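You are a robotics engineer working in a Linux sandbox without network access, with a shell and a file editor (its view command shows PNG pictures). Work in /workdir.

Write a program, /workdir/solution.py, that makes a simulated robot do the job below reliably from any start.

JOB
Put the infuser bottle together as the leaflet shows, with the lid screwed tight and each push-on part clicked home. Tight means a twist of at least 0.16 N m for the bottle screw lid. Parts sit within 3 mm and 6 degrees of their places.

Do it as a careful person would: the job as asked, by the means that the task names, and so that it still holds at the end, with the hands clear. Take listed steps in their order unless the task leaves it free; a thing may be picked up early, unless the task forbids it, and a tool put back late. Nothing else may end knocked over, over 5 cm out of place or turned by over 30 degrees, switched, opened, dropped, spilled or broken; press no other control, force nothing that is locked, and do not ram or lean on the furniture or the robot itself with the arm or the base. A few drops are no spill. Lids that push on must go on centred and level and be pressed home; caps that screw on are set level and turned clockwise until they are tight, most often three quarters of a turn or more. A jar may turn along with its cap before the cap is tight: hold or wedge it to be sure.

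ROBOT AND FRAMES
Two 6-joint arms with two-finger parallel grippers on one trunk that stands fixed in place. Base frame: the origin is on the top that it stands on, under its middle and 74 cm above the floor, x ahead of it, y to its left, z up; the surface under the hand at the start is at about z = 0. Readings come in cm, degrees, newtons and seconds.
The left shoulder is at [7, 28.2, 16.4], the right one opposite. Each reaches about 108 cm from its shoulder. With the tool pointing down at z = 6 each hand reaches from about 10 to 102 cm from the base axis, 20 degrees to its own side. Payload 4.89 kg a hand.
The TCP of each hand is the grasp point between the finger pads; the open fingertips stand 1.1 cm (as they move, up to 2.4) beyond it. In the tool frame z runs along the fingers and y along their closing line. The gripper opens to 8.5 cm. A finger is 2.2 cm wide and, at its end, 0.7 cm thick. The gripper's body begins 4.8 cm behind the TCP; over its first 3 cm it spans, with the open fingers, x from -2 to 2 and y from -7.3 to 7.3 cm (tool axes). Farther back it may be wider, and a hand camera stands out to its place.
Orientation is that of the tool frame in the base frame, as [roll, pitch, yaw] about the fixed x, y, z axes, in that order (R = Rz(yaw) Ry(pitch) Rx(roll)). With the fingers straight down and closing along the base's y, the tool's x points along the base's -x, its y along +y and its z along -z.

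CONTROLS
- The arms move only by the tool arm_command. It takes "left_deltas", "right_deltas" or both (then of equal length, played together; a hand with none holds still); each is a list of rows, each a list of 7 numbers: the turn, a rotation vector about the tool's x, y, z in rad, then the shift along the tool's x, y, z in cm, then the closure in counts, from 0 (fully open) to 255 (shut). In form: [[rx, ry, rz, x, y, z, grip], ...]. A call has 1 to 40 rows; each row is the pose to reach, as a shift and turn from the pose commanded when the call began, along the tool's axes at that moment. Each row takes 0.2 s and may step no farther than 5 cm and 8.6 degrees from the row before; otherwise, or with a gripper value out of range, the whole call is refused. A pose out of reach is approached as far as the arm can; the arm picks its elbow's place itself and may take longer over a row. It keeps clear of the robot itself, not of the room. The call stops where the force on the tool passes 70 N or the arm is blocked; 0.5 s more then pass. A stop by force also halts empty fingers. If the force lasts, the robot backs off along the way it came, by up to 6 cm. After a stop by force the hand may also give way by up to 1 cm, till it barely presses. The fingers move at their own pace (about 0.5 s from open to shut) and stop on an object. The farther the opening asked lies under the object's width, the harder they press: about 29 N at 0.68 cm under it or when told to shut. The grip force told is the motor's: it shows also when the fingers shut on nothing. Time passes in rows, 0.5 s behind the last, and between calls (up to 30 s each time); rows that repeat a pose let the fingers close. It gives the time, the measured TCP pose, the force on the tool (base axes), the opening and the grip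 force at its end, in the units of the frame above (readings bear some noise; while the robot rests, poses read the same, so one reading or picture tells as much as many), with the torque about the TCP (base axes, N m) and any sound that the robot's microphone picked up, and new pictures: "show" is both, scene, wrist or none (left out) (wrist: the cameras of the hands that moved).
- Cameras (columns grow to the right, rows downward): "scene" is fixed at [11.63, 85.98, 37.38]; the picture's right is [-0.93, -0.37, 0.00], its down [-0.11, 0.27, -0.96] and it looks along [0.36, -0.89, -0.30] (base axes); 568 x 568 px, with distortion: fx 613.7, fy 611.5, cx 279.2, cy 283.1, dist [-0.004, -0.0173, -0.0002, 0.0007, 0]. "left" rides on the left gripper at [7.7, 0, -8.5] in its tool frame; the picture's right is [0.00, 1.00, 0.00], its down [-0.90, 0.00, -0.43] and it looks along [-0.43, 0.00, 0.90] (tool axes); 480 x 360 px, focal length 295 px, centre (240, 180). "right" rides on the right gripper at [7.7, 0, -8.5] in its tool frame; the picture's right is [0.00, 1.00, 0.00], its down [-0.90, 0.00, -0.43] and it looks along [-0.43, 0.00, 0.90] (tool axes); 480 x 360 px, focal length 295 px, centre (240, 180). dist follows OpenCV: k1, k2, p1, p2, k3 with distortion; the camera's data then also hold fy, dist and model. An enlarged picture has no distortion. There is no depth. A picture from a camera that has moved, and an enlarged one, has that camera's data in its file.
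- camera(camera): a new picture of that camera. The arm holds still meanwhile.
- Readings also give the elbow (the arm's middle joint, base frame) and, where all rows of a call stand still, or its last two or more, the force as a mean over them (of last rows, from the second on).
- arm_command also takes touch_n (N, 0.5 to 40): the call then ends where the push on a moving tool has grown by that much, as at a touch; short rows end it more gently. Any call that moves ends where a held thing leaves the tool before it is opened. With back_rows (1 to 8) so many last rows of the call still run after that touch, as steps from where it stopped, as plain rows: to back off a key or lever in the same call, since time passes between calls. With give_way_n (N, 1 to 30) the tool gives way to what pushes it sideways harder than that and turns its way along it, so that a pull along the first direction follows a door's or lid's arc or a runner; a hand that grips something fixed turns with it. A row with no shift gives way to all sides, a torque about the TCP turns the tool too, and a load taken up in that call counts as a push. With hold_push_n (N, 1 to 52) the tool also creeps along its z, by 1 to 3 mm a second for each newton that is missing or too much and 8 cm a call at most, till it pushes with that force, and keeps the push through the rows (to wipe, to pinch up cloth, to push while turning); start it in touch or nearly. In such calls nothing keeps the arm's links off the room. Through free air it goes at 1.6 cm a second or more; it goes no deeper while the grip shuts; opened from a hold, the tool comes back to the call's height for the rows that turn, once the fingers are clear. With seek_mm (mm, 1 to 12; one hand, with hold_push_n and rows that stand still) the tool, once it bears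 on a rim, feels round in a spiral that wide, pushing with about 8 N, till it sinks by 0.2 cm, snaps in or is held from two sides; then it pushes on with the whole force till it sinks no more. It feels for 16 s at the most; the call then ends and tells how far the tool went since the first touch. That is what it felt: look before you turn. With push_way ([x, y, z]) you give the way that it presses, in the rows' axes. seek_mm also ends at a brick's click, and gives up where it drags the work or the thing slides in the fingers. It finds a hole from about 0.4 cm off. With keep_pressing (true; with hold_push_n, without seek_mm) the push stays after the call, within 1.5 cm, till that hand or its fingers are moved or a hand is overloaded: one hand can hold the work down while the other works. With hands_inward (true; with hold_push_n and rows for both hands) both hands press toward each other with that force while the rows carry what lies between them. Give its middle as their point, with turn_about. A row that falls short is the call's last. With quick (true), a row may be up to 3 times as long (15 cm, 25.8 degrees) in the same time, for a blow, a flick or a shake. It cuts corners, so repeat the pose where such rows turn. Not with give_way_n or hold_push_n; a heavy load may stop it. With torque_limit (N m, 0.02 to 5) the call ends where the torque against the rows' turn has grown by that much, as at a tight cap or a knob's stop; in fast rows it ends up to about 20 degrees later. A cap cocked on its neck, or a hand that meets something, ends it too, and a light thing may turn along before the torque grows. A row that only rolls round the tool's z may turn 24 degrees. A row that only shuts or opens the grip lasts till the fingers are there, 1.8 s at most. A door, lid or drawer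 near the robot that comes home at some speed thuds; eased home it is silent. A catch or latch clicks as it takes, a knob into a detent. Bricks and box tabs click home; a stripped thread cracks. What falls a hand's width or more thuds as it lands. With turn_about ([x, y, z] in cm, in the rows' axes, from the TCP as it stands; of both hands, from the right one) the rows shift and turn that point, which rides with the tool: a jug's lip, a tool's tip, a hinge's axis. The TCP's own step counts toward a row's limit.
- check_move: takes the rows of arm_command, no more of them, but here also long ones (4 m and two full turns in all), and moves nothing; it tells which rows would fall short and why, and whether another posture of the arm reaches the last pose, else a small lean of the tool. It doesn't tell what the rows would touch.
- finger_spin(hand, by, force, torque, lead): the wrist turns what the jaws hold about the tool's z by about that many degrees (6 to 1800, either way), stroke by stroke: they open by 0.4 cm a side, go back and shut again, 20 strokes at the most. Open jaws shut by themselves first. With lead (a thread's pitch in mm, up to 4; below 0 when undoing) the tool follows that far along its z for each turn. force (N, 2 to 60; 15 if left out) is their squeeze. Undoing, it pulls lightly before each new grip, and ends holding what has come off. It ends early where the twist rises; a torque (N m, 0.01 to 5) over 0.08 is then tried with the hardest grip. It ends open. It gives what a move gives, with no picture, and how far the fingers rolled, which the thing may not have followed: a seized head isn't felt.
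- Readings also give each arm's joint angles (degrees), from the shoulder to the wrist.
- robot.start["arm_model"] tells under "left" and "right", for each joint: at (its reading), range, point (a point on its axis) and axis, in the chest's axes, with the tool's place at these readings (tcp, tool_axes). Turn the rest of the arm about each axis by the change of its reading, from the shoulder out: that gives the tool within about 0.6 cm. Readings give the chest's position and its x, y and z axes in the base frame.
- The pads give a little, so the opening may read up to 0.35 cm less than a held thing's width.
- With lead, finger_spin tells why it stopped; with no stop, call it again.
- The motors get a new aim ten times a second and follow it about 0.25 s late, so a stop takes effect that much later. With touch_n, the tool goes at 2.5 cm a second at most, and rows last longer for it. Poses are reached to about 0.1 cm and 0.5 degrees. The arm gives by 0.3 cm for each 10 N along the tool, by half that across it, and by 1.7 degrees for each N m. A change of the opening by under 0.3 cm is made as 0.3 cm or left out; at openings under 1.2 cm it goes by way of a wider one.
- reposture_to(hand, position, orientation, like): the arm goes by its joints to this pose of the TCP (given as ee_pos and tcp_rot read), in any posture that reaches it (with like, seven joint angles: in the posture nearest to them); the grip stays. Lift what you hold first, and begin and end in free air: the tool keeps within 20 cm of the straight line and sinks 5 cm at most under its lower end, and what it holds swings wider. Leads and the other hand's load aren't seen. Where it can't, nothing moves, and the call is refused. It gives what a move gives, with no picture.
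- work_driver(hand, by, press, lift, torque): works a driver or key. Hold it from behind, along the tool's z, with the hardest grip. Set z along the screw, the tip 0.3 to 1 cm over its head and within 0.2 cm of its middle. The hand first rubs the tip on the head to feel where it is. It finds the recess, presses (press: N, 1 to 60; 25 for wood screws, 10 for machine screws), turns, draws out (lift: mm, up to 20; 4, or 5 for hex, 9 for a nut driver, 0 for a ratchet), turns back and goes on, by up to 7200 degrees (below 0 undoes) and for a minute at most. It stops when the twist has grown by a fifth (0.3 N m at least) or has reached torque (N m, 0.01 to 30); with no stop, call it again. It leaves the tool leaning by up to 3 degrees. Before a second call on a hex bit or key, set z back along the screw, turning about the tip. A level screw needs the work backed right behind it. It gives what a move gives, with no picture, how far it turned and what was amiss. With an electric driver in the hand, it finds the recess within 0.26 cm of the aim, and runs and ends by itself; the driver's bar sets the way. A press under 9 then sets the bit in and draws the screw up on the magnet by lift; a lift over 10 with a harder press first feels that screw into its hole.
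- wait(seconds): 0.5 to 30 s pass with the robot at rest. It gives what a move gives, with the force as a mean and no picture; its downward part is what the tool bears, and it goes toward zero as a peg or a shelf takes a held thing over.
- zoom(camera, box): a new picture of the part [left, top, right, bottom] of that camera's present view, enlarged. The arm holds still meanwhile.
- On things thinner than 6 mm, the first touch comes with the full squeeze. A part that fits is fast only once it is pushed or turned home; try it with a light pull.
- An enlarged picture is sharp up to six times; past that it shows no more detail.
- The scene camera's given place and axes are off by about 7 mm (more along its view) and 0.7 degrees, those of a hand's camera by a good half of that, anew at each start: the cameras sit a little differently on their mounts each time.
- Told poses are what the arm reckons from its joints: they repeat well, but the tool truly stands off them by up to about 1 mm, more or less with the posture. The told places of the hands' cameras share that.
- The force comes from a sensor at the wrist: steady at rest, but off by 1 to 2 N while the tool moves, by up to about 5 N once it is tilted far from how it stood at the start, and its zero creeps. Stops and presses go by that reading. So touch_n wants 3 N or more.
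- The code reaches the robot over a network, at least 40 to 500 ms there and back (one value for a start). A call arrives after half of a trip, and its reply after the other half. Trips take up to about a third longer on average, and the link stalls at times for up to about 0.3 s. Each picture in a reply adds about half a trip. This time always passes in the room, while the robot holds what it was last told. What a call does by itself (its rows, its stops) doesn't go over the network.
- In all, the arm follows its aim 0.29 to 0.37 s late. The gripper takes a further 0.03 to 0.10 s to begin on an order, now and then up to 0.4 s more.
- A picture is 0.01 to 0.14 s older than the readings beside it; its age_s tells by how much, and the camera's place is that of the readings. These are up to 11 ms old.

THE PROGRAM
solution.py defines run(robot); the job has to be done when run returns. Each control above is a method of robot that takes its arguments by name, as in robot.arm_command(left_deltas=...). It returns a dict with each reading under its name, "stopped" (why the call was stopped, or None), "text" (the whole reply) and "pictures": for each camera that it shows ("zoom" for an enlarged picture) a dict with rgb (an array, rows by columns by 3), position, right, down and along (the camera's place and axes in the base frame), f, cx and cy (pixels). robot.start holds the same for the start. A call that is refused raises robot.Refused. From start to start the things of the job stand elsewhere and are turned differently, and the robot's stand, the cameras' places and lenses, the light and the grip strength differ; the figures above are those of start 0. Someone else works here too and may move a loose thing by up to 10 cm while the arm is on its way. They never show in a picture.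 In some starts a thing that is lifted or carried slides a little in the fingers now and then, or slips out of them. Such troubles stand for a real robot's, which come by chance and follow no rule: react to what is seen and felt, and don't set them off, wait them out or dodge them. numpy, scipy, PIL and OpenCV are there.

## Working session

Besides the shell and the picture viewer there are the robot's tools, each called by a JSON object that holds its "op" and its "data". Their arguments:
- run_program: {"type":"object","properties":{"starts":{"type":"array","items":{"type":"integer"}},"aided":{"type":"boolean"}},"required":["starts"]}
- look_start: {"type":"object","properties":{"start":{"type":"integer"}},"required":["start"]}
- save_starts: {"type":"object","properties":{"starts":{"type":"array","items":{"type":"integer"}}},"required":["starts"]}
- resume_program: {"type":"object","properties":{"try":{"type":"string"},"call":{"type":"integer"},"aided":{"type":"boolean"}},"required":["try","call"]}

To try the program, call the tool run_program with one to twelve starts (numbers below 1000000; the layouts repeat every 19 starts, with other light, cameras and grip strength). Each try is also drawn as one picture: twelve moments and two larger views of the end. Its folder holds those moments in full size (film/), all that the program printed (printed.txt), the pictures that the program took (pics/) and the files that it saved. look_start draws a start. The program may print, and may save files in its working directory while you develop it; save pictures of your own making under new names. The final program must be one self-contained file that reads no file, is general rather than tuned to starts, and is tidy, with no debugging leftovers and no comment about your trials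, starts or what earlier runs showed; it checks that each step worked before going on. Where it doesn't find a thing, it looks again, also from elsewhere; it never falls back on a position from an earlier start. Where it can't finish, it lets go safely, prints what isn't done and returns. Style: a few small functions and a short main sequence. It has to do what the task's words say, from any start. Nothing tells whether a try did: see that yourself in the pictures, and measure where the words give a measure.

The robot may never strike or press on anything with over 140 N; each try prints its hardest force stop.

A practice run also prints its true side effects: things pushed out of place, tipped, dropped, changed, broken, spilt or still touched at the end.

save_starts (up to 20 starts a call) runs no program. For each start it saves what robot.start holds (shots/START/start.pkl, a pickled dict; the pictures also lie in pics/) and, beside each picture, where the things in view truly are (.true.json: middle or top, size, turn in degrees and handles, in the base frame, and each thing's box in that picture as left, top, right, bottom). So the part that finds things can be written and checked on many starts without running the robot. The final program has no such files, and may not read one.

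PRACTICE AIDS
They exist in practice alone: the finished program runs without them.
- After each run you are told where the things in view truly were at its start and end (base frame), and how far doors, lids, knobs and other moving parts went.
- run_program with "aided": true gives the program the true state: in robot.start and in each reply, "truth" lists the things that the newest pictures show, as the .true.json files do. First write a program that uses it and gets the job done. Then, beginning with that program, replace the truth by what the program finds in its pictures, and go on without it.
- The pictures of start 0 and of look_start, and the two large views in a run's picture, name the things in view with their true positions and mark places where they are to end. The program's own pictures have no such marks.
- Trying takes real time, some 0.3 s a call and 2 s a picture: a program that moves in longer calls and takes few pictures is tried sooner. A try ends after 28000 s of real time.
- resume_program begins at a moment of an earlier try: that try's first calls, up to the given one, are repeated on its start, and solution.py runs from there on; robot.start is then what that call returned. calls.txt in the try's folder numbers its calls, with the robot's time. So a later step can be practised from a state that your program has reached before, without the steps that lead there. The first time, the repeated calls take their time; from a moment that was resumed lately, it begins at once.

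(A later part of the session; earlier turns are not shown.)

{"op": "run_program", "data": {"starts": [132,133,134,135,136,137,138,139,140,141,142,143]}}

```text
start 132: the program ran to its end; ended at 1021 s after 725 calls; force stops 0; side effects: none; picture: runs/058_start132/film.png
truly, at the start (base frame, cm): grip sleeve middle [31.2, 6.1, 3.4], turned 28.0 degrees; carry loop middle [19.0, 22.2, 2.0], turned -90.0 degrees; infuser basket middle [30.3, 38.2, 2.1], turned 0.0 degrees; ice stick middle [39.1, -3.6, 4.8], turned 67.0 degrees; seal ring middle [19.0, -18.0, 2.0], turned -90.0 degrees; bottle body middle [40.3, 6.7, 3.5], turned 121.0 degrees; ice stick stopper middle [37.0, -38.0, 1.9], turned -13.0 degrees; strainer middle [27.5, -18.0, 2.6], turned -90.0 degrees; bottle screw lid middle [35.0, -24.4, 3.3], turned 166.0 degrees; drinking spout middle [21.7, -38.2, 2.3], turned 161.0 degrees; spout cap middle [35.6, -10.9, 2.1], turned -176.0 degrees; bottle leaflet middle [54.9, -5.0, 13.3], turned -90.0 degrees; purple stock tumbler middle [58.0, -52.5, 4.5], turned 90.0 degrees; red stock tumbler middle [57.5, -61.0, 4.5], turned 90.0 degrees; bottle work board middle [27.5, -6.0, 1.1], turned -90.0 degrees; bottle boot middle [23.5, -6.0, 2.1], turned -90.0 degrees
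truly, at the end (base frame, cm): grip sleeve middle [23.6, -6.1, 5.8], turned 7.0 degrees; carry loop middle [23.6, -7.5, 14.4], turned -93.0 degrees; infuser basket middle [23.7, -6.1, 12.7], turned -153.0 degrees; ice stick middle [23.7, -6.1, 12.1], turned 74.0 degrees; bottle body middle [23.6, -6.0, 8.8], turned 3.0 degrees; bottle screw lid middle [23.6, -6.0, 17.2], turned -11.0 degrees; drinking spout middle [23.6, -6.0, 20.3], turned -174.0 degrees; spout cap middle [23.6, -6.0, 21.0], turned -161.0 degrees; blue stock tumbler middle [48.5, 47.5, 4.5], turned 90.0 degrees; yellow stock tumbler middle [58.5, 40.5, 4.5], turned 90.0 degrees; green stock tumbler middle [57.0, 49.0, 4.5], turned 90.0 degrees; purple stock tumbler middle [58.0, -52.5, 4.5], turned 90.0 degrees; red stock tumbler middle [57.5, -61.0, 4.5], turned 90.0 degrees; bottle leaflet middle [54.9, -5.0, 13.3], turned -90.0 degrees
the bottle is assembled

start 133: the program ran to its end; ended at 1224 s after 778 calls; force stops 0; side effects: none; picture: runs/058_start133/film.png
truly, at the start (base frame, cm): grip sleeve middle [47.1, 25.8, 3.4], turned -168.0 degrees; carry loop middle [29.0, 32.2, 2.0], turned -90.0 degrees; infuser basket middle [37.8, 38.6, 5.8], turned -131.0 degrees; ice stick middle [39.4, 4.9, 4.8], turned 3.0 degrees; seal ring middle [29.0, -8.0, 2.0], turned -90.0 degrees; bottle body middle [45.5, 6.7, 3.5], turned 65.0 degrees; ice stick stopper middle [42.8, -22.3, 1.9], turned -136.0 degrees; strainer middle [37.5, -8.0, 2.6], turned -90.0 degrees; bottle screw lid middle [48.2, -4.0, 3.3], turned -3.0 degrees; drinking spout middle [20.6, -13.9, 1.4], turned 101.0 degrees; spout cap middle [46.1, -17.6, 2.1], turned 38.0 degrees; bottle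 leaflet middle [64.5, 5.1, 13.3], turned -89.0 degrees; yellow stock tumbler middle [68.5, 50.5, 4.5], turned 90.0 degrees; blue stock tumbler middle [58.5, 57.5, 4.5], turned 90.0 degrees; green stock tumbler middle [67.0, 59.0, 4.5], turned 90.0 degrees; bottle work board middle [37.5, 4.0, 1.1], turned -90.0 degrees
truly, at the end (base frame, cm): grip sleeve middle [33.7, 4.1, 5.8], turned 173.0 degrees; carry loop middle [33.7, 2.5, 14.4], turned -90.0 degrees; infuser basket middle [33.7, 4.1, 12.7], turned 169.0 degrees; ice stick middle [33.7, 4.1, 12.1], turned 3.0 degrees; bottle body middle [33.7, 4.0, 8.8], turned -6.0 degrees; bottle screw lid middle [33.7, 4.0, 17.2], turned 169.0 degrees; drinking spout middle [33.7, 4.0, 20.3], turned 100.0 degrees; spout cap middle [33.7, 4.0, 21.0], turned 67.0 degrees; blue stock tumbler middle [58.5, 57.5, 4.5], turned 90.0 degrees; purple stock tumbler middle [68.0, -42.5, 4.5], turned 90.0 degrees; red stock tumbler middle [67.5, -51.0, 4.5], turned 90.0 degrees; yellow stock tumbler middle [68.5, 50.5, 4.5], turned 90.0 degrees; green stock tumbler middle [67.0, 59.0, 4.5], turned 90.0 degrees
the bottle is assembled

start 134: the program ran to its end; ended at 1244 s after 808 calls; force stops 0; side effects: none; picture: runs/058_start134/film.png
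truly, at the start (base frame, cm): grip sleeve middle [27.6, 16.0, 3.4], turned 158.0 degrees; carry loop middle [19.0, 27.2, 2.0], turned -90.0 degrees; infuser basket middle [30.7, 43.8, 2.0], turned -168.0 degrees; ice stick middle [40.4, 10.7, 4.8], turned -111.0 degrees; seal ring middle [19.0, -13.0, 2.0], turned -90.0 degrees; bottle body middle [30.7, 0.9, 3.5], turned -130.0 degrees; ice stick stopper middle [37.7, -30.6, 1.9], turned -66.0 degrees; strainer middle [27.5, -13.0, 2.6], turned -90.0 degrees; bottle screw lid middle [36.6, -21.9, 3.3], turned -142.0 degrees; drinking spout middle [9.7, 8.1, 1.0], turned -130.0 degrees; spout cap middle [41.0, -0.4, 2.1], turned 136.0 degrees; purple stock tumbler middle [58.0, -47.5, 4.5], turned 90.0 degrees; red stock tumbler middle [57.5, -56.0, 4.5], turned 90.0 degrees; bottle leaflet middle [54.2, 0.5, 13.3], turned -91.0 degrees; yellow stock tumbler middle [58.5, 45.5, 4.5], turned 90.0 degrees; blue stock tumbler middle [48.5, 52.5, 4.5], turned 90.0 degrees
truly, at the end (base frame, cm): grip sleeve middle [23.8, -1.1, 5.8], turned 131.0 degrees; carry loop middle [23.8, -2.6, 14.4], turned -90.0 degrees; infuser basket middle [23.8, -1.1, 12.7], turned 159.0 degrees; ice stick middle [23.9, -1.1, 12.1], turned -146.0 degrees; bottle body middle [23.8, -1.0, 8.8], turned 40.0 degrees; bottle screw lid middle [23.8, -1.0, 17.2], turned 29.0 degrees; drinking spout middle [23.8, -1.0, 20.3], turned 122.0 degrees; spout cap middle [23.8, -1.0, 21.0], turned 151.0 degrees; blue stock tumbler middle [48.5, 52.5, 4.5], turned 90.0 degrees; purple stock tumbler middle [58.0, -47.5, 4.5], turned 90.0 degrees; yellow stock tumbler middle [58.5, 45.5, 4.5], turned 90.0 degrees; green stock tumbler middle [57.0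, 54.0, 4.5], turned 90.0 degrees; red stock tumbler middle [57.5, -56.0, 4.5], turned 90.0 degrees
the bottle is assembled

start 135: the program ran to its end; ended at 3050 s after 2458 calls; force stops 0; side effects: none; picture: runs/058_start135/film.png
truly, at the start (base frame, cm): grip sleeve middle [28.4, 21.4, 3.4], turned -37.0 degrees; carry loop middle [19.0, 32.2, 2.0], turned -90.0 degrees; infuser basket middle [49.0, 32.7, 2.0], turned -85.0 degrees; ice stick middle [40.3, 14.1, 4.8], turned 61.0 degrees; seal ring middle [19.0, -8.0, 2.0], turned -90.0 degrees; bottle body middle [39.2, 22.6, 3.5], turned 163.0 degrees; ice stick stopper middle [30.4, -19.8, 1.9], turned 143.0 degrees; strainer middle [27.5, -8.0, 2.6], turned -90.0 degrees; bottle screw lid middle [38.8, 7.5, 3.3], turned 59.0 degrees; drinking spout middle [10.7, -1.2, 1.4], turned -156.0 degrees; spout cap middle [40.3, -5.4, 2.1], turned 171.0 degrees; yellow stock tumbler middle [58.5, 50.5, 4.5], turned 90.0 degrees; green stock tumbler middle [57.0, 59.0, 4.5], turned 90.0 degrees; blue stock tumbler middle [48.5, 57.5, 4.5], turned 90.0 degrees; bottle leaflet middle [54.8, 4.0, 13.3], turned -90.0 degrees; purple stock tumbler middle [58.0, -42.5, 4.5], turned 90.0 degrees
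truly, at the end (base frame, cm): grip sleeve middle [23.7, 4.0, 5.8], turned -79.0 degrees; carry loop middle [23.7, 2.5, 14.4], turned -91.0 degrees; infuser basket middle [23.7, 3.9, 12.7], turned 61.0 degrees; ice stick middle [23.9, 3.9, 12.1], turned 32.0 degrees; seal ring middle [19.0, -8.0, 2.0], turned -90.0 degrees; bottle body middle [23.7, 3.9, 8.8], turned 49.0 degrees; ice stick stopper middle [23.9, 3.9, 16.4], turned 174.0 degrees; strainer middle [19.6, 7.0, 1.8], turned -144.0 degrees; bottle screw lid middle [38.8, 7.5, 3.3], turned 59.0 degrees; drinking spout middle [10.7, -1.2, 1.4], turned -156.0 degrees; spout cap middle [40.3, -5.4, 2.1], turned 171.0 degrees; purple stock tumbler middle [58.0, -42.5, 4.5], turned 90.0 degrees; red stock tumbler middle [57.5, -51.0, 4.5], turned 90.0 degrees; blue stock tumbler middle [48.5, 57.5, 4.5], turned 90.0 degrees; yellow stock tumbler middle [58.5, 50.5, 4.5], turned 90.0 degrees; green stock tumbler middle [57.0, 59.0, 4.5], turned 90.0 degrees
the strainer slipped out of the fingers
the strainer is not to be seen
the strainer is not to be seen
the strainer is not to be seen
the strainer is not to be seen
the strainer is not to be seen
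the strainer is not to be seen
the strainer is not to be seen
the strainer is not to be seen
the strainer is not to be seen
the strainer could not be fitted; not fitted: strainer, seal ring, lid, spout, cap

start 136: the program ran to its end; ended at 1072 s after 766 calls; force stops 0; side effects: none; picture: runs/058_start136/film.png
truly, at the start (base frame, cm): grip sleeve middle [20.6, -0.3, 3.4], turned 175.0 degrees; carry loop middle [19.0, 17.2, 2.0], turned -90.0 degrees; infuser basket middle [34.6, 24.3, 5.8], turned -124.0 degrees; ice stick middle [35.5, -10.8, 4.8], turned -114.0 degrees; seal ring middle [19.0, -23.0, 2.0], turned -90.0 degrees; bottle body middle [34.0, 5.3, 3.5], turned 0.0 degrees; ice stick stopper middle [35.4, -37.0, 1.9], turned 18.0 degrees; strainer middle [27.5, -23.0, 2.6], turned -90.0 degrees; bottle screw lid middle [38.6, -20.3, 3.3], turned -180.0 degrees; drinking spout middle [12.7, -23.1, 2.3], turned 66.0 degrees; spout cap middle [32.4, -30.3, 2.1], turned 125.0 degrees; bottle leaflet middle [54.3, -7.2, 13.3], turned -91.0 degrees; bottle work board middle [27.5, -11.0, 1.1], turned -90.0 degrees; bottle boot middle [23.5, -11.0, 2.1], turned -90.0 degrees; purple stock tumbler middle [58.0, -57.5, 4.5], turned 90.0 degrees; red stock tumbler middle [57.5, -66.0, 4.5], turned 90.0 degrees
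truly, at the end (base frame, cm): grip sleeve middle [23.6, -11.0, 5.8], turned 178.0 degrees; carry loop middle [23.6, -12.5, 14.4], turned -90.0 degrees; infuser basket middle [23.7, -11.0, 12.7], turned -170.0 degrees; ice stick middle [23.7, -11.0, 12.1], turned -105.0 degrees; bottle body middle [23.6, -11.0, 8.8], turned 12.0 degrees; strainer middle [23.7, -11.0, 17.9], turned -61.0 degrees; bottle screw lid middle [23.6, -11.0, 17.2], turned 20.0 degrees; drinking spout middle [23.6, -11.1, 20.3], turned -110.0 degrees; spout cap middle [23.6, -11.1, 21.0], turned 166.0 degrees; blue stock tumbler middle [48.5, 42.5, 4.5], turned 90.0 degrees; green stock tumbler middle [57.0, 44.0, 4.5], turned 90.0 degrees; yellow stock tumbler middle [58.5, 35.5, 4.5], turned 90.0 degrees; purple stock tumbler middle [58.0, -57.5, 4.5], turned 90.0 degrees; red stock tumbler middle [57.5, -66.0, 4.5], turned 90.0 degrees; bottle leaflet middle [54.4, -7.2, 13.3], turned -91.0 degrees
the bottle is assembled

start 137: the program ran to its end; ended at 1150 s after 720 calls; force stops 0; side effects: none; picture: runs/058_start137/film.png
truly, at the start (base frame, cm): grip sleeve middle [32.9, 26.5, 3.4], turned -81.0 degrees; carry loop middle [24.0, 32.2, 2.0], turned -90.0 degrees; infuser basket middle [44.4, 29.4, 5.8], turned 116.0 degrees; ice stick middle [39.6, -1.1, 4.8], turned -165.0 degrees; seal ring middle [24.0, -8.0, 2.0], turned -90.0 degrees; bottle body middle [43.4, 11.2, 3.5], turned -18.0 degrees; ice stick stopper middle [38.5, -27.9, 1.9], turned -142.0 degrees; strainer middle [32.5, -8.0, 2.6], turned -90.0 degrees; bottle screw lid middle [43.0, -13.0, 3.3], turned 165.0 degrees; drinking spout middle [24.1, -25.4, 2.3], turned -156.0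 degrees; spout cap middle [30.2, -13.4, 2.1], turned 147.0 degrees; bottle leaflet middle [59.8, 4.0, 13.3], turned -90.0 degrees; purple stock tumbler middle [63.0, -42.5, 4.5], turned 90.0 degrees; red stock tumbler middle [62.5, -51.0, 4.5], turned 90.0 degrees; bottle work board middle [32.5, 4.0, 1.1], turned -90.0 degrees; bottle boot middle [28.5, 4.0, 2.1], turned -90.0 degrees
truly, at the end (base frame, cm): grip sleeve middle [28.5, 4.0, 5.8], turned -127.0 degrees; carry loop middle [28.7, 2.6, 14.4], turned -88.0 degrees; infuser basket middle [28.6, 4.1, 12.7], turned 72.0 degrees; ice stick middle [28.6, 4.1, 12.1], turned -148.0 degrees; bottle body middle [28.6, 4.0, 8.8], turned 12.0 degrees; bottle screw lid middle [28.6, 4.0, 17.2], turned -20.0 degrees; drinking spout middle [28.6, 4.0, 20.3], turned -139.0 degrees; spout cap middle [28.6, 4.0, 21.0], turned 162.0 degrees; blue stock tumbler middle [53.5, 57.5, 4.5], turned 90.0 degrees; purple stock tumbler middle [63.0, -42.5, 4.5], turned 90.0 degrees; red stock tumbler middle [62.5, -51.0, 4.5], turned 90.0 degrees; yellow stock tumbler middle [63.5, 50.5, 4.5], turned 90.0 degrees; green stock tumbler middle [62.0, 59.0, 4.5], turned 90.0 degrees
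the bottle is assembled

start 138: the program ran to its end; ended at 1086 s after 757 calls; force stops 0; side effects: none; picture: runs/058_start138/film.png
truly, at the start (base frame, cm): grip sleeve middle [29.6, 11.9, 3.4], turned 113.0 degrees; infuser basket middle [43.2, 26.1, 5.8], turned -121.0 degrees; ice stick middle [35.0, -6.6, 4.8], turned -21.0 degrees; seal ring middle [24.0, -18.0, 2.0], turned -90.0 degrees; bottle body middle [39.4, 14.6, 3.5], turned -124.0 degrees; ice stick stopper middle [40.9, -29.1, 1.9], turned 81.0 degrees; strainer middle [32.5, -18.0, 2.6], turned -90.0 degrees; bottle screw lid middle [42.5, -10.5, 3.3], turned 65.0 degrees; drinking spout middle [27.1, -35.9, 2.3], turned -110.0 degrees; spout cap middle [29.1, -12.5, 2.1], turned 172.0 degrees; bottle leaflet middle [59.0, -3.6, 13.3], turned -91.0 degrees; purple stock tumbler middle [63.0, -52.5, 4.5], turned 90.0 degrees; red stock tumbler middle [62.5, -61.0, 4.5], turned 90.0 degrees; bottle work board middle [32.5, -6.0, 1.1], turned -90.0 degrees; bottle boot middle [28.5, -6.0, 2.1], turned -90.0 degrees
truly, at the end (base frame, cm): grip sleeve middle [28.5, -5.9, 5.8], turned 91.0 degrees; carry loop middle [28.6, -7.4, 14.4], turned -90.0 degrees; infuser basket middle [28.7, -5.9, 12.7], turned -168.0 degrees; ice stick middle [28.6, -5.9, 12.1], turned -16.0 degrees; bottle body middle [28.6, -5.9, 8.8], turned -108.0 degrees; bottle screw lid middle [28.6, -5.9, 17.2], turned -104.0 degrees; drinking spout middle [28.6, -5.9, 20.3], turned -110.0 degrees; spout cap middle [28.6, -5.9, 21.0], turned -158.0 degrees; blue stock tumbler middle [53.5, 47.5, 4.5], turned 90.0 degrees; green stock tumbler middle [62.0, 49.0, 4.5], turned 90.0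 degrees; yellow stock tumbler middle [63.5, 40.5, 4.5], turned 90.0 degrees; purple stock tumbler middle [63.0, -52.5, 4.5], turned 90.0 degrees; red stock tumbler middle [62.5, -61.0, 4.5], turned 90.0 degrees
the bottle is assembled

start 139: the program ran to its end; ended at 1461 s after 820 calls; force stops 0; side effects: none; picture: runs/058_start139/film.png
truly, at the start (base frame, cm): grip sleeve middle [43.0, 6.3, 3.4], turned -159.0 degrees; carry loop middle [24.0, 32.2, 2.0], turned -90.0 degrees; infuser basket middle [42.0, 33.0, 5.8], turned 7.0 degrees; ice stick middle [43.9, 18.6, 4.8], turned -143.0 degrees; seal ring middle [24.0, -8.0, 2.0], turned -90.0 degrees; bottle body middle [38.1, 22.0, 3.5], turned -166.0 degrees; ice stick stopper middle [35.4, -36.3, 0.9], turned -155.0 degrees; strainer middle [32.5, -8.0, 2.6], turned -90.0 degrees; bottle screw lid middle [34.2, -15.2, 3.3], turned -108.0 degrees; drinking spout middle [15.6, 6.7, 1.4], turned 151.0 degrees; spout cap middle [42.7, -14.8, 2.1], turned 166.0 degrees; purple stock tumbler middle [63.0, -42.5, 4.5], turned 90.0 degrees; red stock tumbler middle [62.5, -51.0, 4.5], turned 90.0 degrees; bottle leaflet middle [58.8, 0.1, 13.3], turned -90.0 degrees; yellow stock tumbler middle [63.5, 50.5, 4.5], turned 90.0 degrees
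truly, at the end (base frame, cm): grip sleeve middle [28.5, 3.9, 5.8], turned 178.0 degrees; carry loop middle [28.5, 2.4, 14.4], turned -91.0 degrees; bottle body middle [28.5, 3.9, 8.8], turned 178.0 degrees; bottle screw lid middle [28.5, 3.9, 17.2], turned 54.0 degrees; drinking spout middle [28.5, 3.9, 20.3], turned -171.0 degrees; spout cap middle [28.5, 3.9, 21.0], turned -164.0 degrees; blue stock tumbler middle [53.5, 57.5, 4.5], turned 90.0 degrees; purple stock tumbler middle [63.0, -42.5, 4.5], turned 90.0 degrees; red stock tumbler middle [62.5, -51.0, 4.5], turned 90.0 degrees; yellow stock tumbler middle [63.5, 50.5, 4.5], turned 90.0 degrees
the stopper slipped out of the fingers
no hand can get at the spout
the bottle is assembled

start 140: the program ran to its end; ended at 1687 s after 1011 calls; force stops 0; side effects: none; picture: runs/058_start140/film.png
truly, at the start (base frame, cm): grip sleeve middle [25.3, -20.6, 3.4], turned 101.0 degrees; carry loop middle [19.0, 27.2, 2.0], turned -90.0 degrees; infuser basket middle [30.0, 33.2, 5.8], turned -46.0 degrees; ice stick middle [25.2, 20.1, 4.8], turned 103.0 degrees; seal ring middle [19.0, -13.0, 2.0], turned -90.0 degrees; bottle body middle [38.3, 4.9, 3.5], turned 92.0 degrees; ice stick stopper middle [31.2, -38.6, 1.9], turned 67.0 degrees; strainer middle [27.5, -13.0, 2.6], turned -90.0 degrees; bottle screw lid middle [34.7, -11.2, 3.3], turned 167.0 degrees; spout cap middle [34.0, -23.1, 2.1], turned -131.0 degrees; bottle leaflet middle [54.8, -1.0, 13.3], turned -90.0 degrees; purple stock tumbler middle [58.0, -47.5, 4.5], turned 90.0 degrees; red stock tumbler middle [57.5, -56.0, 4.5], turned 90.0 degrees; bottle work board middle [27.5, -1.0, 1.1], turned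 -90.0 degrees; bottle boot middle [23.5, -1.0, 2.1], turned -90.0 degrees
truly, at the end (base frame, cm): grip sleeve middle [23.8, -1.0, 5.8], turned 123.0 degrees; carry loop middle [23.8, -2.5, 14.4], turned -88.0 degrees; infuser basket middle [23.8, -1.0, 12.7], turned -105.0 degrees; ice stick middle [23.8, -1.1, 12.1], turned 76.0 degrees; bottle body middle [23.8, -0.9, 8.8], turned -179.0 degrees; bottle screw lid middle [23.8, -0.9, 17.2], turned -35.0 degrees; drinking spout middle [23.8, -0.9, 20.3], turned 174.0 degrees; spout cap middle [23.8, -0.9, 21.0], turned -86.0 degrees; purple stock tumbler middle [58.0, -47.5, 4.5], turned 90.0 degrees; red stock tumbler middle [57.5, -56.0, 4.5], turned 90.0 degrees
the ice stick slipped out of the fingers
the fingers missed the stopper
the fingers missed the stopper
the fingers missed the stopper
no hand can get at the spout
the bottle is assembled

start 141: the program ran to its end; ended at 1065 s after 720 calls; force stops 0; side effects: none; picture: runs/058_start141/film.png
truly, at the start (base frame, cm): grip sleeve middle [41.9, -5.5, 3.4], turned 39.0 degrees; ice stick middle [36.0, 5.8, 4.8], turned -132.0 degrees; seal ring middle [24.0, -18.0, 2.0], turned -90.0 degrees; bottle body middle [45.5, 14.3, 3.5], turned -90.0 degrees; ice stick stopper middle [41.7, -30.5, 1.9], turned -173.0 degrees; strainer middle [32.5, -18.0, 2.6], turned -90.0 degrees; bottle screw lid middle [40.8, -21.8, 3.3], turned 20.0 degrees; drinking spout middle [14.3, -23.5, 1.4], turned -87.0 degrees; spout cap middle [33.9, -25.8, 2.1], turned -18.0 degrees; bottle leaflet middle [59.8, -6.0, 13.3], turned -90.0 degrees; purple stock tumbler middle [63.0, -52.5, 4.5], turned 90.0 degrees; red stock tumbler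 middle [62.5, -61.0, 4.5], turned 90.0 degrees; bottle work board middle [32.5, -6.0, 1.1], turned -90.0 degrees; yellow stock tumbler middle [63.5, 40.5, 4.5], turned 90.0 degrees; bottle boot middle [28.5, -6.0, 2.1], turned -90.0 degrees
truly, at the end (base frame, cm): grip sleeve middle [28.8, -6.1, 5.8], turned 52.0 degrees; carry loop middle [28.8, -7.6, 14.4], turned -90.0 degrees; infuser basket middle [28.9, -6.1, 12.7], turned 66.0 degrees; bottle body middle [28.8, -6.1, 8.8], turned -74.0 degrees; bottle screw lid middle [28.8, -6.1, 17.2], turned -139.0 degrees; drinking spout middle [28.8, -6.1, 20.3], turned -41.0 degrees; spout cap middle [28.8, -6.1, 21.0], turned 12.0 degrees; yellow stock tumbler middle [63.5, 40.5, 4.5], turned 90.0 degrees; purple stock tumbler middle [63.0, -52.5, 4.5], turned 90.0 degrees; red stock tumbler middle [62.5, -61.0, 4.5], turned 90.0 degrees; bottle leaflet middle [59.8, -6.0, 13.3], turned -90.0 degrees
the bottle is assembled

start 142: the program ran to its end; ended at 1136 s after 743 calls; force stops 0; side effects: none; picture: runs/058_start142/film.png
truly, at the start (base frame, cm): grip sleeve middle [29.2, 24.5, 3.4], turned 59.0 degrees; carry loop middle [19.0, 32.2, 2.0], turned -90.0 degrees; infuser basket middle [24.3, 41.7, 5.8], turned -27.0 degrees; ice stick middle [36.4, -17.0, 4.8], turned 23.0 degrees; seal ring middle [19.0, -8.0, 2.0], turned -90.0 degrees; bottle body middle [40.4, 0.1, 3.5], turned 150.0 degrees; ice stick stopper middle [34.6, -22.6, 1.9], turned 161.0 degrees; strainer middle [27.5, -8.0, 2.6], turned -90.0 degrees; bottle screw lid middle [39.1, 11.5, 3.3], turned 93.0 degrees; drinking spout middle [17.5, 3.1, 2.3], turned 109.0 degrees; spout cap middle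 [23.6, -13.2, 2.1], turned 101.0 degrees; bottle leaflet middle [54.8, 4.0, 13.3], turned -90.0 degrees; yellow stock tumbler middle [58.5, 50.5, 4.5], turned 90.0 degrees; blue stock tumbler middle [48.5, 57.5, 4.5], turned 90.0 degrees; green stock tumbler middle [57.0, 59.0, 4.5], turned 90.0 degrees; bottle work board middle [27.5, 4.0, 1.1], turned -90.0 degrees
truly, at the end (base frame, cm): grip sleeve middle [23.6, 4.2, 5.8], turned 15.0 degrees; carry loop middle [23.5, 2.7, 14.4], turned -90.0 degrees; infuser basket middle [23.6, 4.2, 12.7], turned -115.0 degrees; bottle body middle [23.5, 4.2, 8.8], turned 67.0 degrees; bottle screw lid middle [23.5, 4.2, 17.2], turned -123.0 degrees; drinking spout middle [23.5, 4.2, 20.3], turned 126.0 degrees; spout cap middle [23.5, 4.2, 21.0], turned 116.0 degrees; purple stock tumbler middle [58.0, -42.5, 4.5], turned 90.0 degrees; red stock tumbler middle [57.5, -51.0, 4.5], turned 90.0 degrees; blue stock tumbler middle [48.5, 57.5, 4.5], turned 90.0 degrees; yellow stock tumbler middle [58.5, 50.5, 4.5], turned 90.0 degrees; green stock tumbler middle [57.0, 59.0, 4.5], turned 90.0 degrees
the bottle is assembled

start 143: the program ran to its end; ended at 1015 s after 646 calls; force stops 0; side effects: none; picture: runs/058_start143/film.png
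truly, at the start (base frame, cm): grip sleeve middle [32.0, 10.9, 3.4], turned -156.0 degrees; carry loop middle [24.0, 22.2, 2.0], turned -90.0 degrees; infuser basket middle [31.8, 26.9, 5.8], turned -99.0 degrees; ice stick middle [44.7, -0.6, 4.8], turned 112.0 degrees; seal ring middle [24.0, -18.0, 2.0], turned -90.0 degrees; bottle body middle [41.0, 15.0, 8.4], turned -90.0 degrees; ice stick stopper middle [38.6, -33.2, 1.9], turned -101.0 degrees; strainer middle [32.5, -18.0, 2.6], turned -90.0 degrees; bottle screw lid middle [38.4, -1.1, 3.3], turned 70.0 degrees; spout cap middle [31.5, -26.7, 2.1], turned 47.0 degrees; purple stock tumbler middle [63.0, -52.5, 4.5], turned 90.0 degrees; bottle leaflet middle [59.8, -6.0, 13.3], turned -90.0 degrees; red stock tumbler middle [62.5, -61.0, 4.5], turned 90.0 degrees; yellow stock tumbler middle [63.5, 40.5, 4.5], turned 90.0 degrees; bottle work board middle [32.5, -6.0, 1.1], turned -90.0 degrees; bottle boot middle [28.5, -6.0, 2.1], turned -90.0 degrees
truly, at the end (base frame, cm): grip sleeve middle [28.7, -6.0, 5.8], turned -174.0 degrees; carry loop middle [28.6, -7.6, 14.4], turned -89.0 degrees; infuser basket middle [28.7, -6.1, 12.7], turned -144.0 degrees; ice stick middle [28.8, -6.1, 12.1], turned 108.0 degrees; bottle body middle [28.6, -6.1, 8.8], turned -120.0 degrees; bottle screw lid middle [28.6, -6.1, 17.2], turned -149.0 degrees; drinking spout middle [28.6, -6.1, 20.3], turned 75.0 degrees; spout cap middle [28.6, -6.1, 21.0], turned 77.0 degrees; yellow stock tumbler middle [63.5, 40.5, 4.5], turned 90.0 degrees; purple stock tumbler middle [63.0, -52.5, 4.5], turned 90.0 degrees; red stock tumbler middle [62.5, -61.0, 4.5], turned 90.0 degrees; bottle leaflet middle [59.8, -6.0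, 13.3], turned -90.0 degrees
the bottle is assembled
```

```bash
cd /workdir; cp solution.py /tmp/final_058.py; cd runs/058_start135; head -3 calls.txt | cut -c1-200; grep -n "thud\|left the tool" calls.txt | head -5 | cut -c1-200; ls pics | grep png | sed -n '95,150p' | tr '\n' ' '; cat pics/$(ls pics | grep json | sed -n 100p); cat /workdir/dev/off.py; cat /workdir/dev/mont.py
```

```text
1 0.1 s check_move
2 2.8 s arm_command
3 4.2 s arm_command
1265_zoom.png 1268_zoom.png 1283_zoom.png 1286_zoom.png 1294_zoom.png 1297_zoom.png 1302_zoom.png 1305_zoom.png 1308_zoom.png 1311_zoom.png 1317_zoom.png 1320_zoom.png 1323_zoom.png 1326_zoom.png 1332_zoom.png 1335_zoom.png 1338_zoom.png 1341_zoom.png 1344_zoom.png 1350_zoom.png 1354_zoom.png 1357_zoom.png 135_zoom.png 1360_zoom.png 1363_zoom.png 1369_zoom.png 1372_zoom.png 1375_zoom.png 1378_zoom.png 1384_zoom.png 1387_zoom.png 138_zoom.png 1390_zoom.png 1393_zoom.png 1399_zoom.png 1402_zoom.png 1405_zoom.png 1408_zoom.png 1414_zoom.png 1417_zoom.png 1420_zoom.png 1423_zoom.png 1429_zoom.png 1432_zoom.png 1435_zoom.png 1439_zoom.png 1442_zoom.png 1448_zoom.png 1451_zoom.png 1454_zoom.png 1457_zoom.png 1460_zoom.png 1465_zoom.png 1468_zoom.png 1486_zoom.png 1489_zoom.png {"position": [16.1, 4.09, 32.65], "right": [0.0019, 1.0, -0.0072], "down": [0.9026, 0.0014, 0.4307], "along": [0.4307, -0.0073, -0.9024], "f": 1042.6, "cx": 247.1, "cy": 158.8, "age_s": 0.025}import sys,pickle,glob,time,json
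src=''.join(open(f).read() for f in sorted(glob.glob('/workdir/src/*.py')))
exec(compile(src,'src','exec'))
np.set_printoptions(precision=2,suppress=True,linewidth=200)
NAMES={'bottle boot':BOOT,'bottle body':BODY,'grip sleeve':SLEEVE,'carry loop':LOOP,'infuser basket':BASKET,'ice stick':STICK,'ice stick stopper':STOPPER,'strainer':STRAINER,'seal ring':RING,'bottle screw lid':LID,'drinking spout':SPOUT,'spout cap':CAP}
class FakeArm:
    def __init__(s,side):
        s.load=None; s.side=side; s.eye=np.array([7.7,0,-8.42]); a=unit(np.array([-.43,0,.903])); s.lens=np.array([[0,1,0],np.cross(a,[0,1,0]),a]).T
def mkview(arm,d):
    arm.p,arm.R,arm.width=d['p'],d['R'],d['w']; v=View(arm,d['pic']); v.rgb=d['pic']['rgb']; v.tag=d['tag']; return v
def load(path):
    D=pickle.load(open(path,'rb')); arms={s:FakeArm(s) for s in('left','right')}
    return [mkview(arms[d['side']],d) for d in D['data']],D['truth'],arms
def draw(v,parts,k=1):
    im=cv2.resize(v.rgb[...,::-1],None,fx=k,fy=k,interpolation=cv2.INTER_CUBIC)
    for part in parts:
        P,_,w=edges(part,v)
        for u,ww in zip((v.project(P)+0.5)*k-0.5,w):
            x,y=int(round(u[0])),int(round(u[1])); im[y:y+1+(k>1),x:x+1+(k>1)]=(0,0,255) if ww>0.5 else (0,255,255)
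    return im[::-1,::-1].copy()
def grid(ims,cols,path,sc=1):
    H=max(i.shape[0] for i in ims);W=max(i.shape[1] for i in ims)
    ims=[np.pad(i,((0,H-i.shape[0]),(0,W-i.shape[1]),(0,0))) for i in ims]
    while len(ims)%cols: ims.append(ims[0]*0)
    im=np.vstack([np.hstack(ims[k:k+cols]) for k in range(0,len(ims),cols)])
    cv2.imwrite(path,im if sc==1 else cv2.resize(im,None,fx=sc,fy=sc,interpolation=cv2.INTER_AREA))
BYNAME={p.name:p for p in PARTS}
def recs(run):
    out={}
    for d in pickle.load(open(f'/workdir/runs/{run}/views.pkl','rb')):
        a=FakeArm(d['side']); a.eye,a.lens,a.p,a.R,a.width=d['eye'],d['lens'],d['p'],d['R'],d['w']
        pic=dict(d['pic'],rgb=cv2.imdecode(d['pic']['png'],1)); v=View(a,pic); v.rgb=pic['rgb']; v.d=d; v.part=BYNAME[d['part']]; v.who=d['who']; v.n=d['n']; out[d['n']]=v
    return out
def setposes(v):
    for p in PARTS: p.pose=Pose(*v.d['poses'][p.name]) if p.name in v.d['poses'] else None
class Rb:
    def check_move(s,**k): return {}
def fakebench(run,call):
    st=pickle.load(open(f'/workdir/runs/{run}/state_{call}.pkl','rb')); n=int(run.split('start')[1])%19
    r=Rb(); r.start=pickle.load(open(f'/workdir/shots/{n}/start.pkl','rb')); b=Bench(r)
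    for k,q in st['poses'].items(): BYNAME[k].pose=q and Pose(*q)
    b.bottle=[BYNAME[k] for k in st['bottle']]; b.top=Worktop.__new__(Worktop); b.top.__dict__.update(st['top'])
    for a in b.arms:
        a.p,a.R=np.array([44,42.*a.sign,30]),pointing(0); a.joints=a.inverse(a.p,a.R)
    return b
import sys,cv2,numpy as np
# usage: mont.py out cols scale [flip] files...
out,cols,sc=sys.argv[1],int(sys.argv[2]),float(sys.argv[3])
fs=sys.argv[4:]
flip=False
if fs[0]=='flip': flip=True; fs=fs[1:]
ims=[]
for f in fs:
    im=cv2.imread(f)
    if flip: im=im[::-1,::-1].copy()
    im=cv2.resize(im,None,fx=sc,fy=sc,interpolation=cv2.INTER_CUBIC if sc>1 else cv2.INTER_AREA)
    cv2.putText(im,f.split('/')[-1][:-4],(4,14),0,0.45,(0,0,255),1)
    ims.append(im)
H=max(i.shape[0] for i in ims);W=max(i.shape[1] for i in ims)
ims=[np.pad(i,((0,H-i.shape[0]),(0,W-i.shape[1]),(0,0))) for i in ims]
while len(ims)%cols: ims.append(ims[0]*0)
cv2.imwrite(out,np.vstack([np.hstack(ims[k:k+cols]) for k in range(0,len(ims),cols)]))
```

View /workdir/runs/058_start135/film.png

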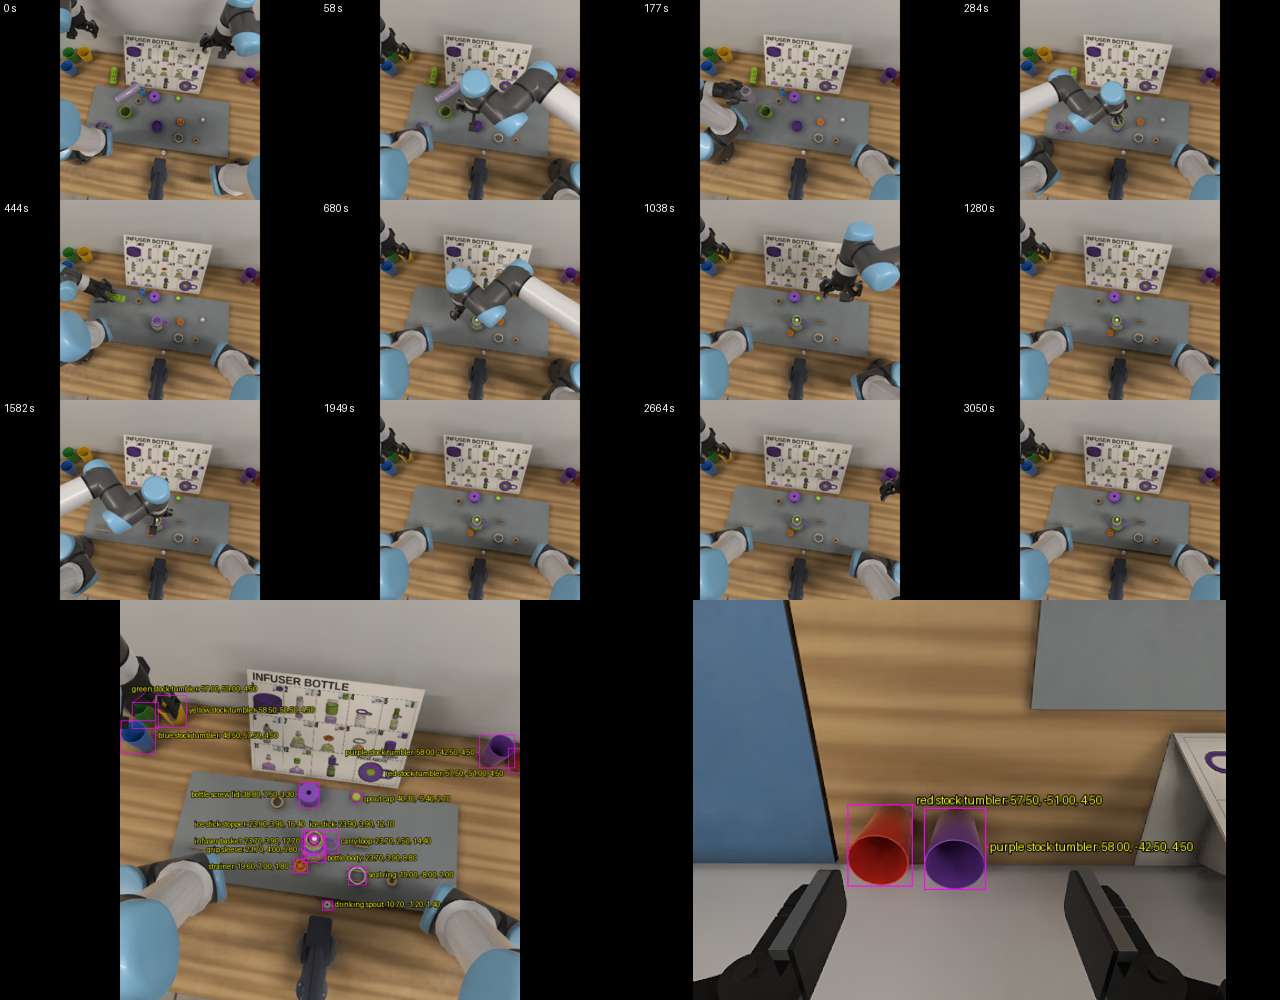

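```bash
cd /workdir && cmp solution.py /tmp/final_058.py && echo same && cat runs/058_start135/printed.txt | tail -40 && ls runs/058_start135/pics | tail -60 && wc -l src/*.py
```

```text
same
the strainer slipped out of the fingers
the strainer is not to be seen
the strainer is not to be seen
the strainer is not to be seen
the strainer is not to be seen
the strainer is not to be seen
the strainer is not to be seen
the strainer is not to be seen
the strainer is not to be seen
the strainer is not to be seen
the strainer could not be fitted; not fitted: strainer, seal ring, lid, spout, cap
887_zoom.json
887_zoom.png
890_zoom.json
890_zoom.png
898_zoom.json
898_zoom.png
901_zoom.json
901_zoom.png
904_zoom.json
904_zoom.png
907_zoom.json
907_zoom.png
913_zoom.json
913_zoom.png
916_zoom.json
916_zoom.png
919_zoom.json
919_zoom.png
922_zoom.json
922_zoom.png
928_zoom.json
928_zoom.png
931_zoom.json
931_zoom.png
934_zoom.json
934_zoom.png
937_zoom.json
937_zoom.png
940_zoom.json
940_zoom.png
946_zoom.json
946_zoom.png
949_zoom.json
949_zoom.png
952_zoom.json
952_zoom.png
955_zoom.json
955_zoom.png
958_zoom.json
958_zoom.png
965_zoom.json
965_zoom.png
968_zoom.json
968_zoom.png
971_zoom.json
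971_zoom.png
974_zoom.json
974_zoom.png
980_zoom.json
980_zoom.png
983_zoom.json
983_zoom.png
986_zoom.json
986_zoom.png
989_zoom.json
989_zoom.png
995_zoom.json
995_zoom.png
998_zoom.json
998_zoom.png
  176 src/1_kit.py
  219 src/2_sight.py
  124 src/3_find.py
  188 src/4_arm.py
  124 src/5_bench.py
  795 src/6_steps.py
 1626 total
```

```bash
cd /workdir && cat dev/off.py && ls src
```

```text
import sys,pickle,glob,time,json
src=''.join(open(f).read() for f in sorted(glob.glob('/workdir/src/*.py')))
exec(compile(src,'src','exec'))
np.set_printoptions(precision=2,suppress=True,linewidth=200)
NAMES={'bottle boot':BOOT,'bottle body':BODY,'grip sleeve':SLEEVE,'carry loop':LOOP,'infuser basket':BASKET,'ice stick':STICK,'ice stick stopper':STOPPER,'strainer':STRAINER,'seal ring':RING,'bottle screw lid':LID,'drinking spout':SPOUT,'spout cap':CAP}
class FakeArm:
    def __init__(s,side):
        s.load=None; s.side=side; s.eye=np.array([7.7,0,-8.42]); a=unit(np.array([-.43,0,.903])); s.lens=np.array([[0,1,0],np.cross(a,[0,1,0]),a]).T
def mkview(arm,d):
    arm.p,arm.R,arm.width=d['p'],d['R'],d['w']; v=View(arm,d['pic']); v.rgb=d['pic']['rgb']; v.tag=d['tag']; return v
def load(path):
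    D=pickle.load(open(path,'rb')); arms={s:FakeArm(s) for s in('left','right')}
    return [mkview(arms[d['side']],d) for d in D['data']],D['truth'],arms
def draw(v,parts,k=1):
    im=cv2.resize(v.rgb[...,::-1],None,fx=k,fy=k,interpolation=cv2.INTER_CUBIC)
    for part in parts:
        P,_,w=edges(part,v)
        for u,ww in zip((v.project(P)+0.5)*k-0.5,w):
            x,y=int(round(u[0])),int(round(u[1])); im[y:y+1+(k>1),x:x+1+(k>1)]=(0,0,255) if ww>0.5 else (0,255,255)
    return im[::-1,::-1].copy()
def grid(ims,cols,path,sc=1):
    H=max(i.shape[0] for i in ims);W=max(i.shape[1] for i in ims)
    ims=[np.pad(i,((0,H-i.shape[0]),(0,W-i.shape[1]),(0,0))) for i in ims]
    while len(ims)%cols: ims.append(ims[0]*0)
    im=np.vstack([np.hstack(ims[k:k+cols]) for k in range(0,len(ims),cols)])
    cv2.imwrite(path,im if sc==1 else cv2.resize(im,None,fx=sc,fy=sc,interpolation=cv2.INTER_AREA))
BYNAME={p.name:p for p in PARTS}
def recs(run):
    out={}
    for d in pickle.load(open(f'/workdir/runs/{run}/views.pkl','rb')):
        a=FakeArm(d['side']); a.eye,a.lens,a.p,a.R,a.width=d['eye'],d['lens'],d['p'],d['R'],d['w']
        pic=dict(d['pic'],rgb=cv2.imdecode(d['pic']['png'],1)); v=View(a,pic); v.rgb=pic['rgb']; v.d=d; v.part=BYNAME[d['part']]; v.who=d['who']; v.n=d['n']; out[d['n']]=v
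    return out
def setposes(v):
    for p in PARTS: p.pose=Pose(*v.d['poses'][p.name]) if p.name in v.d['poses'] else None
class Rb:
    def check_move(s,**k): return {}
def fakebench(run,call):
    st=pickle.load(open(f'/workdir/runs/{run}/state_{call}.pkl','rb')); n=int(run.split('start')[1])%19
    r=Rb(); r.start=pickle.load(open(f'/workdir/shots/{n}/start.pkl','rb')); b=Bench(r)
    for k,q in st['poses'].items(): BYNAME[k].pose=q and Pose(*q)
    b.bottle=[BYNAME[k] for k in st['bottle']]; b.top=Worktop.__new__(Worktop); b.top.__dict__.update(st['top'])
    for a in b.arms:
        a.p,a.R=np.array([44,42.*a.sign,30]),pointing(0); a.joints=a.inverse(a.p,a.R)
    return b
1_kit.py
2_sight.py
3_find.py
4_arm.py
5_bench.py
6_steps.py
```

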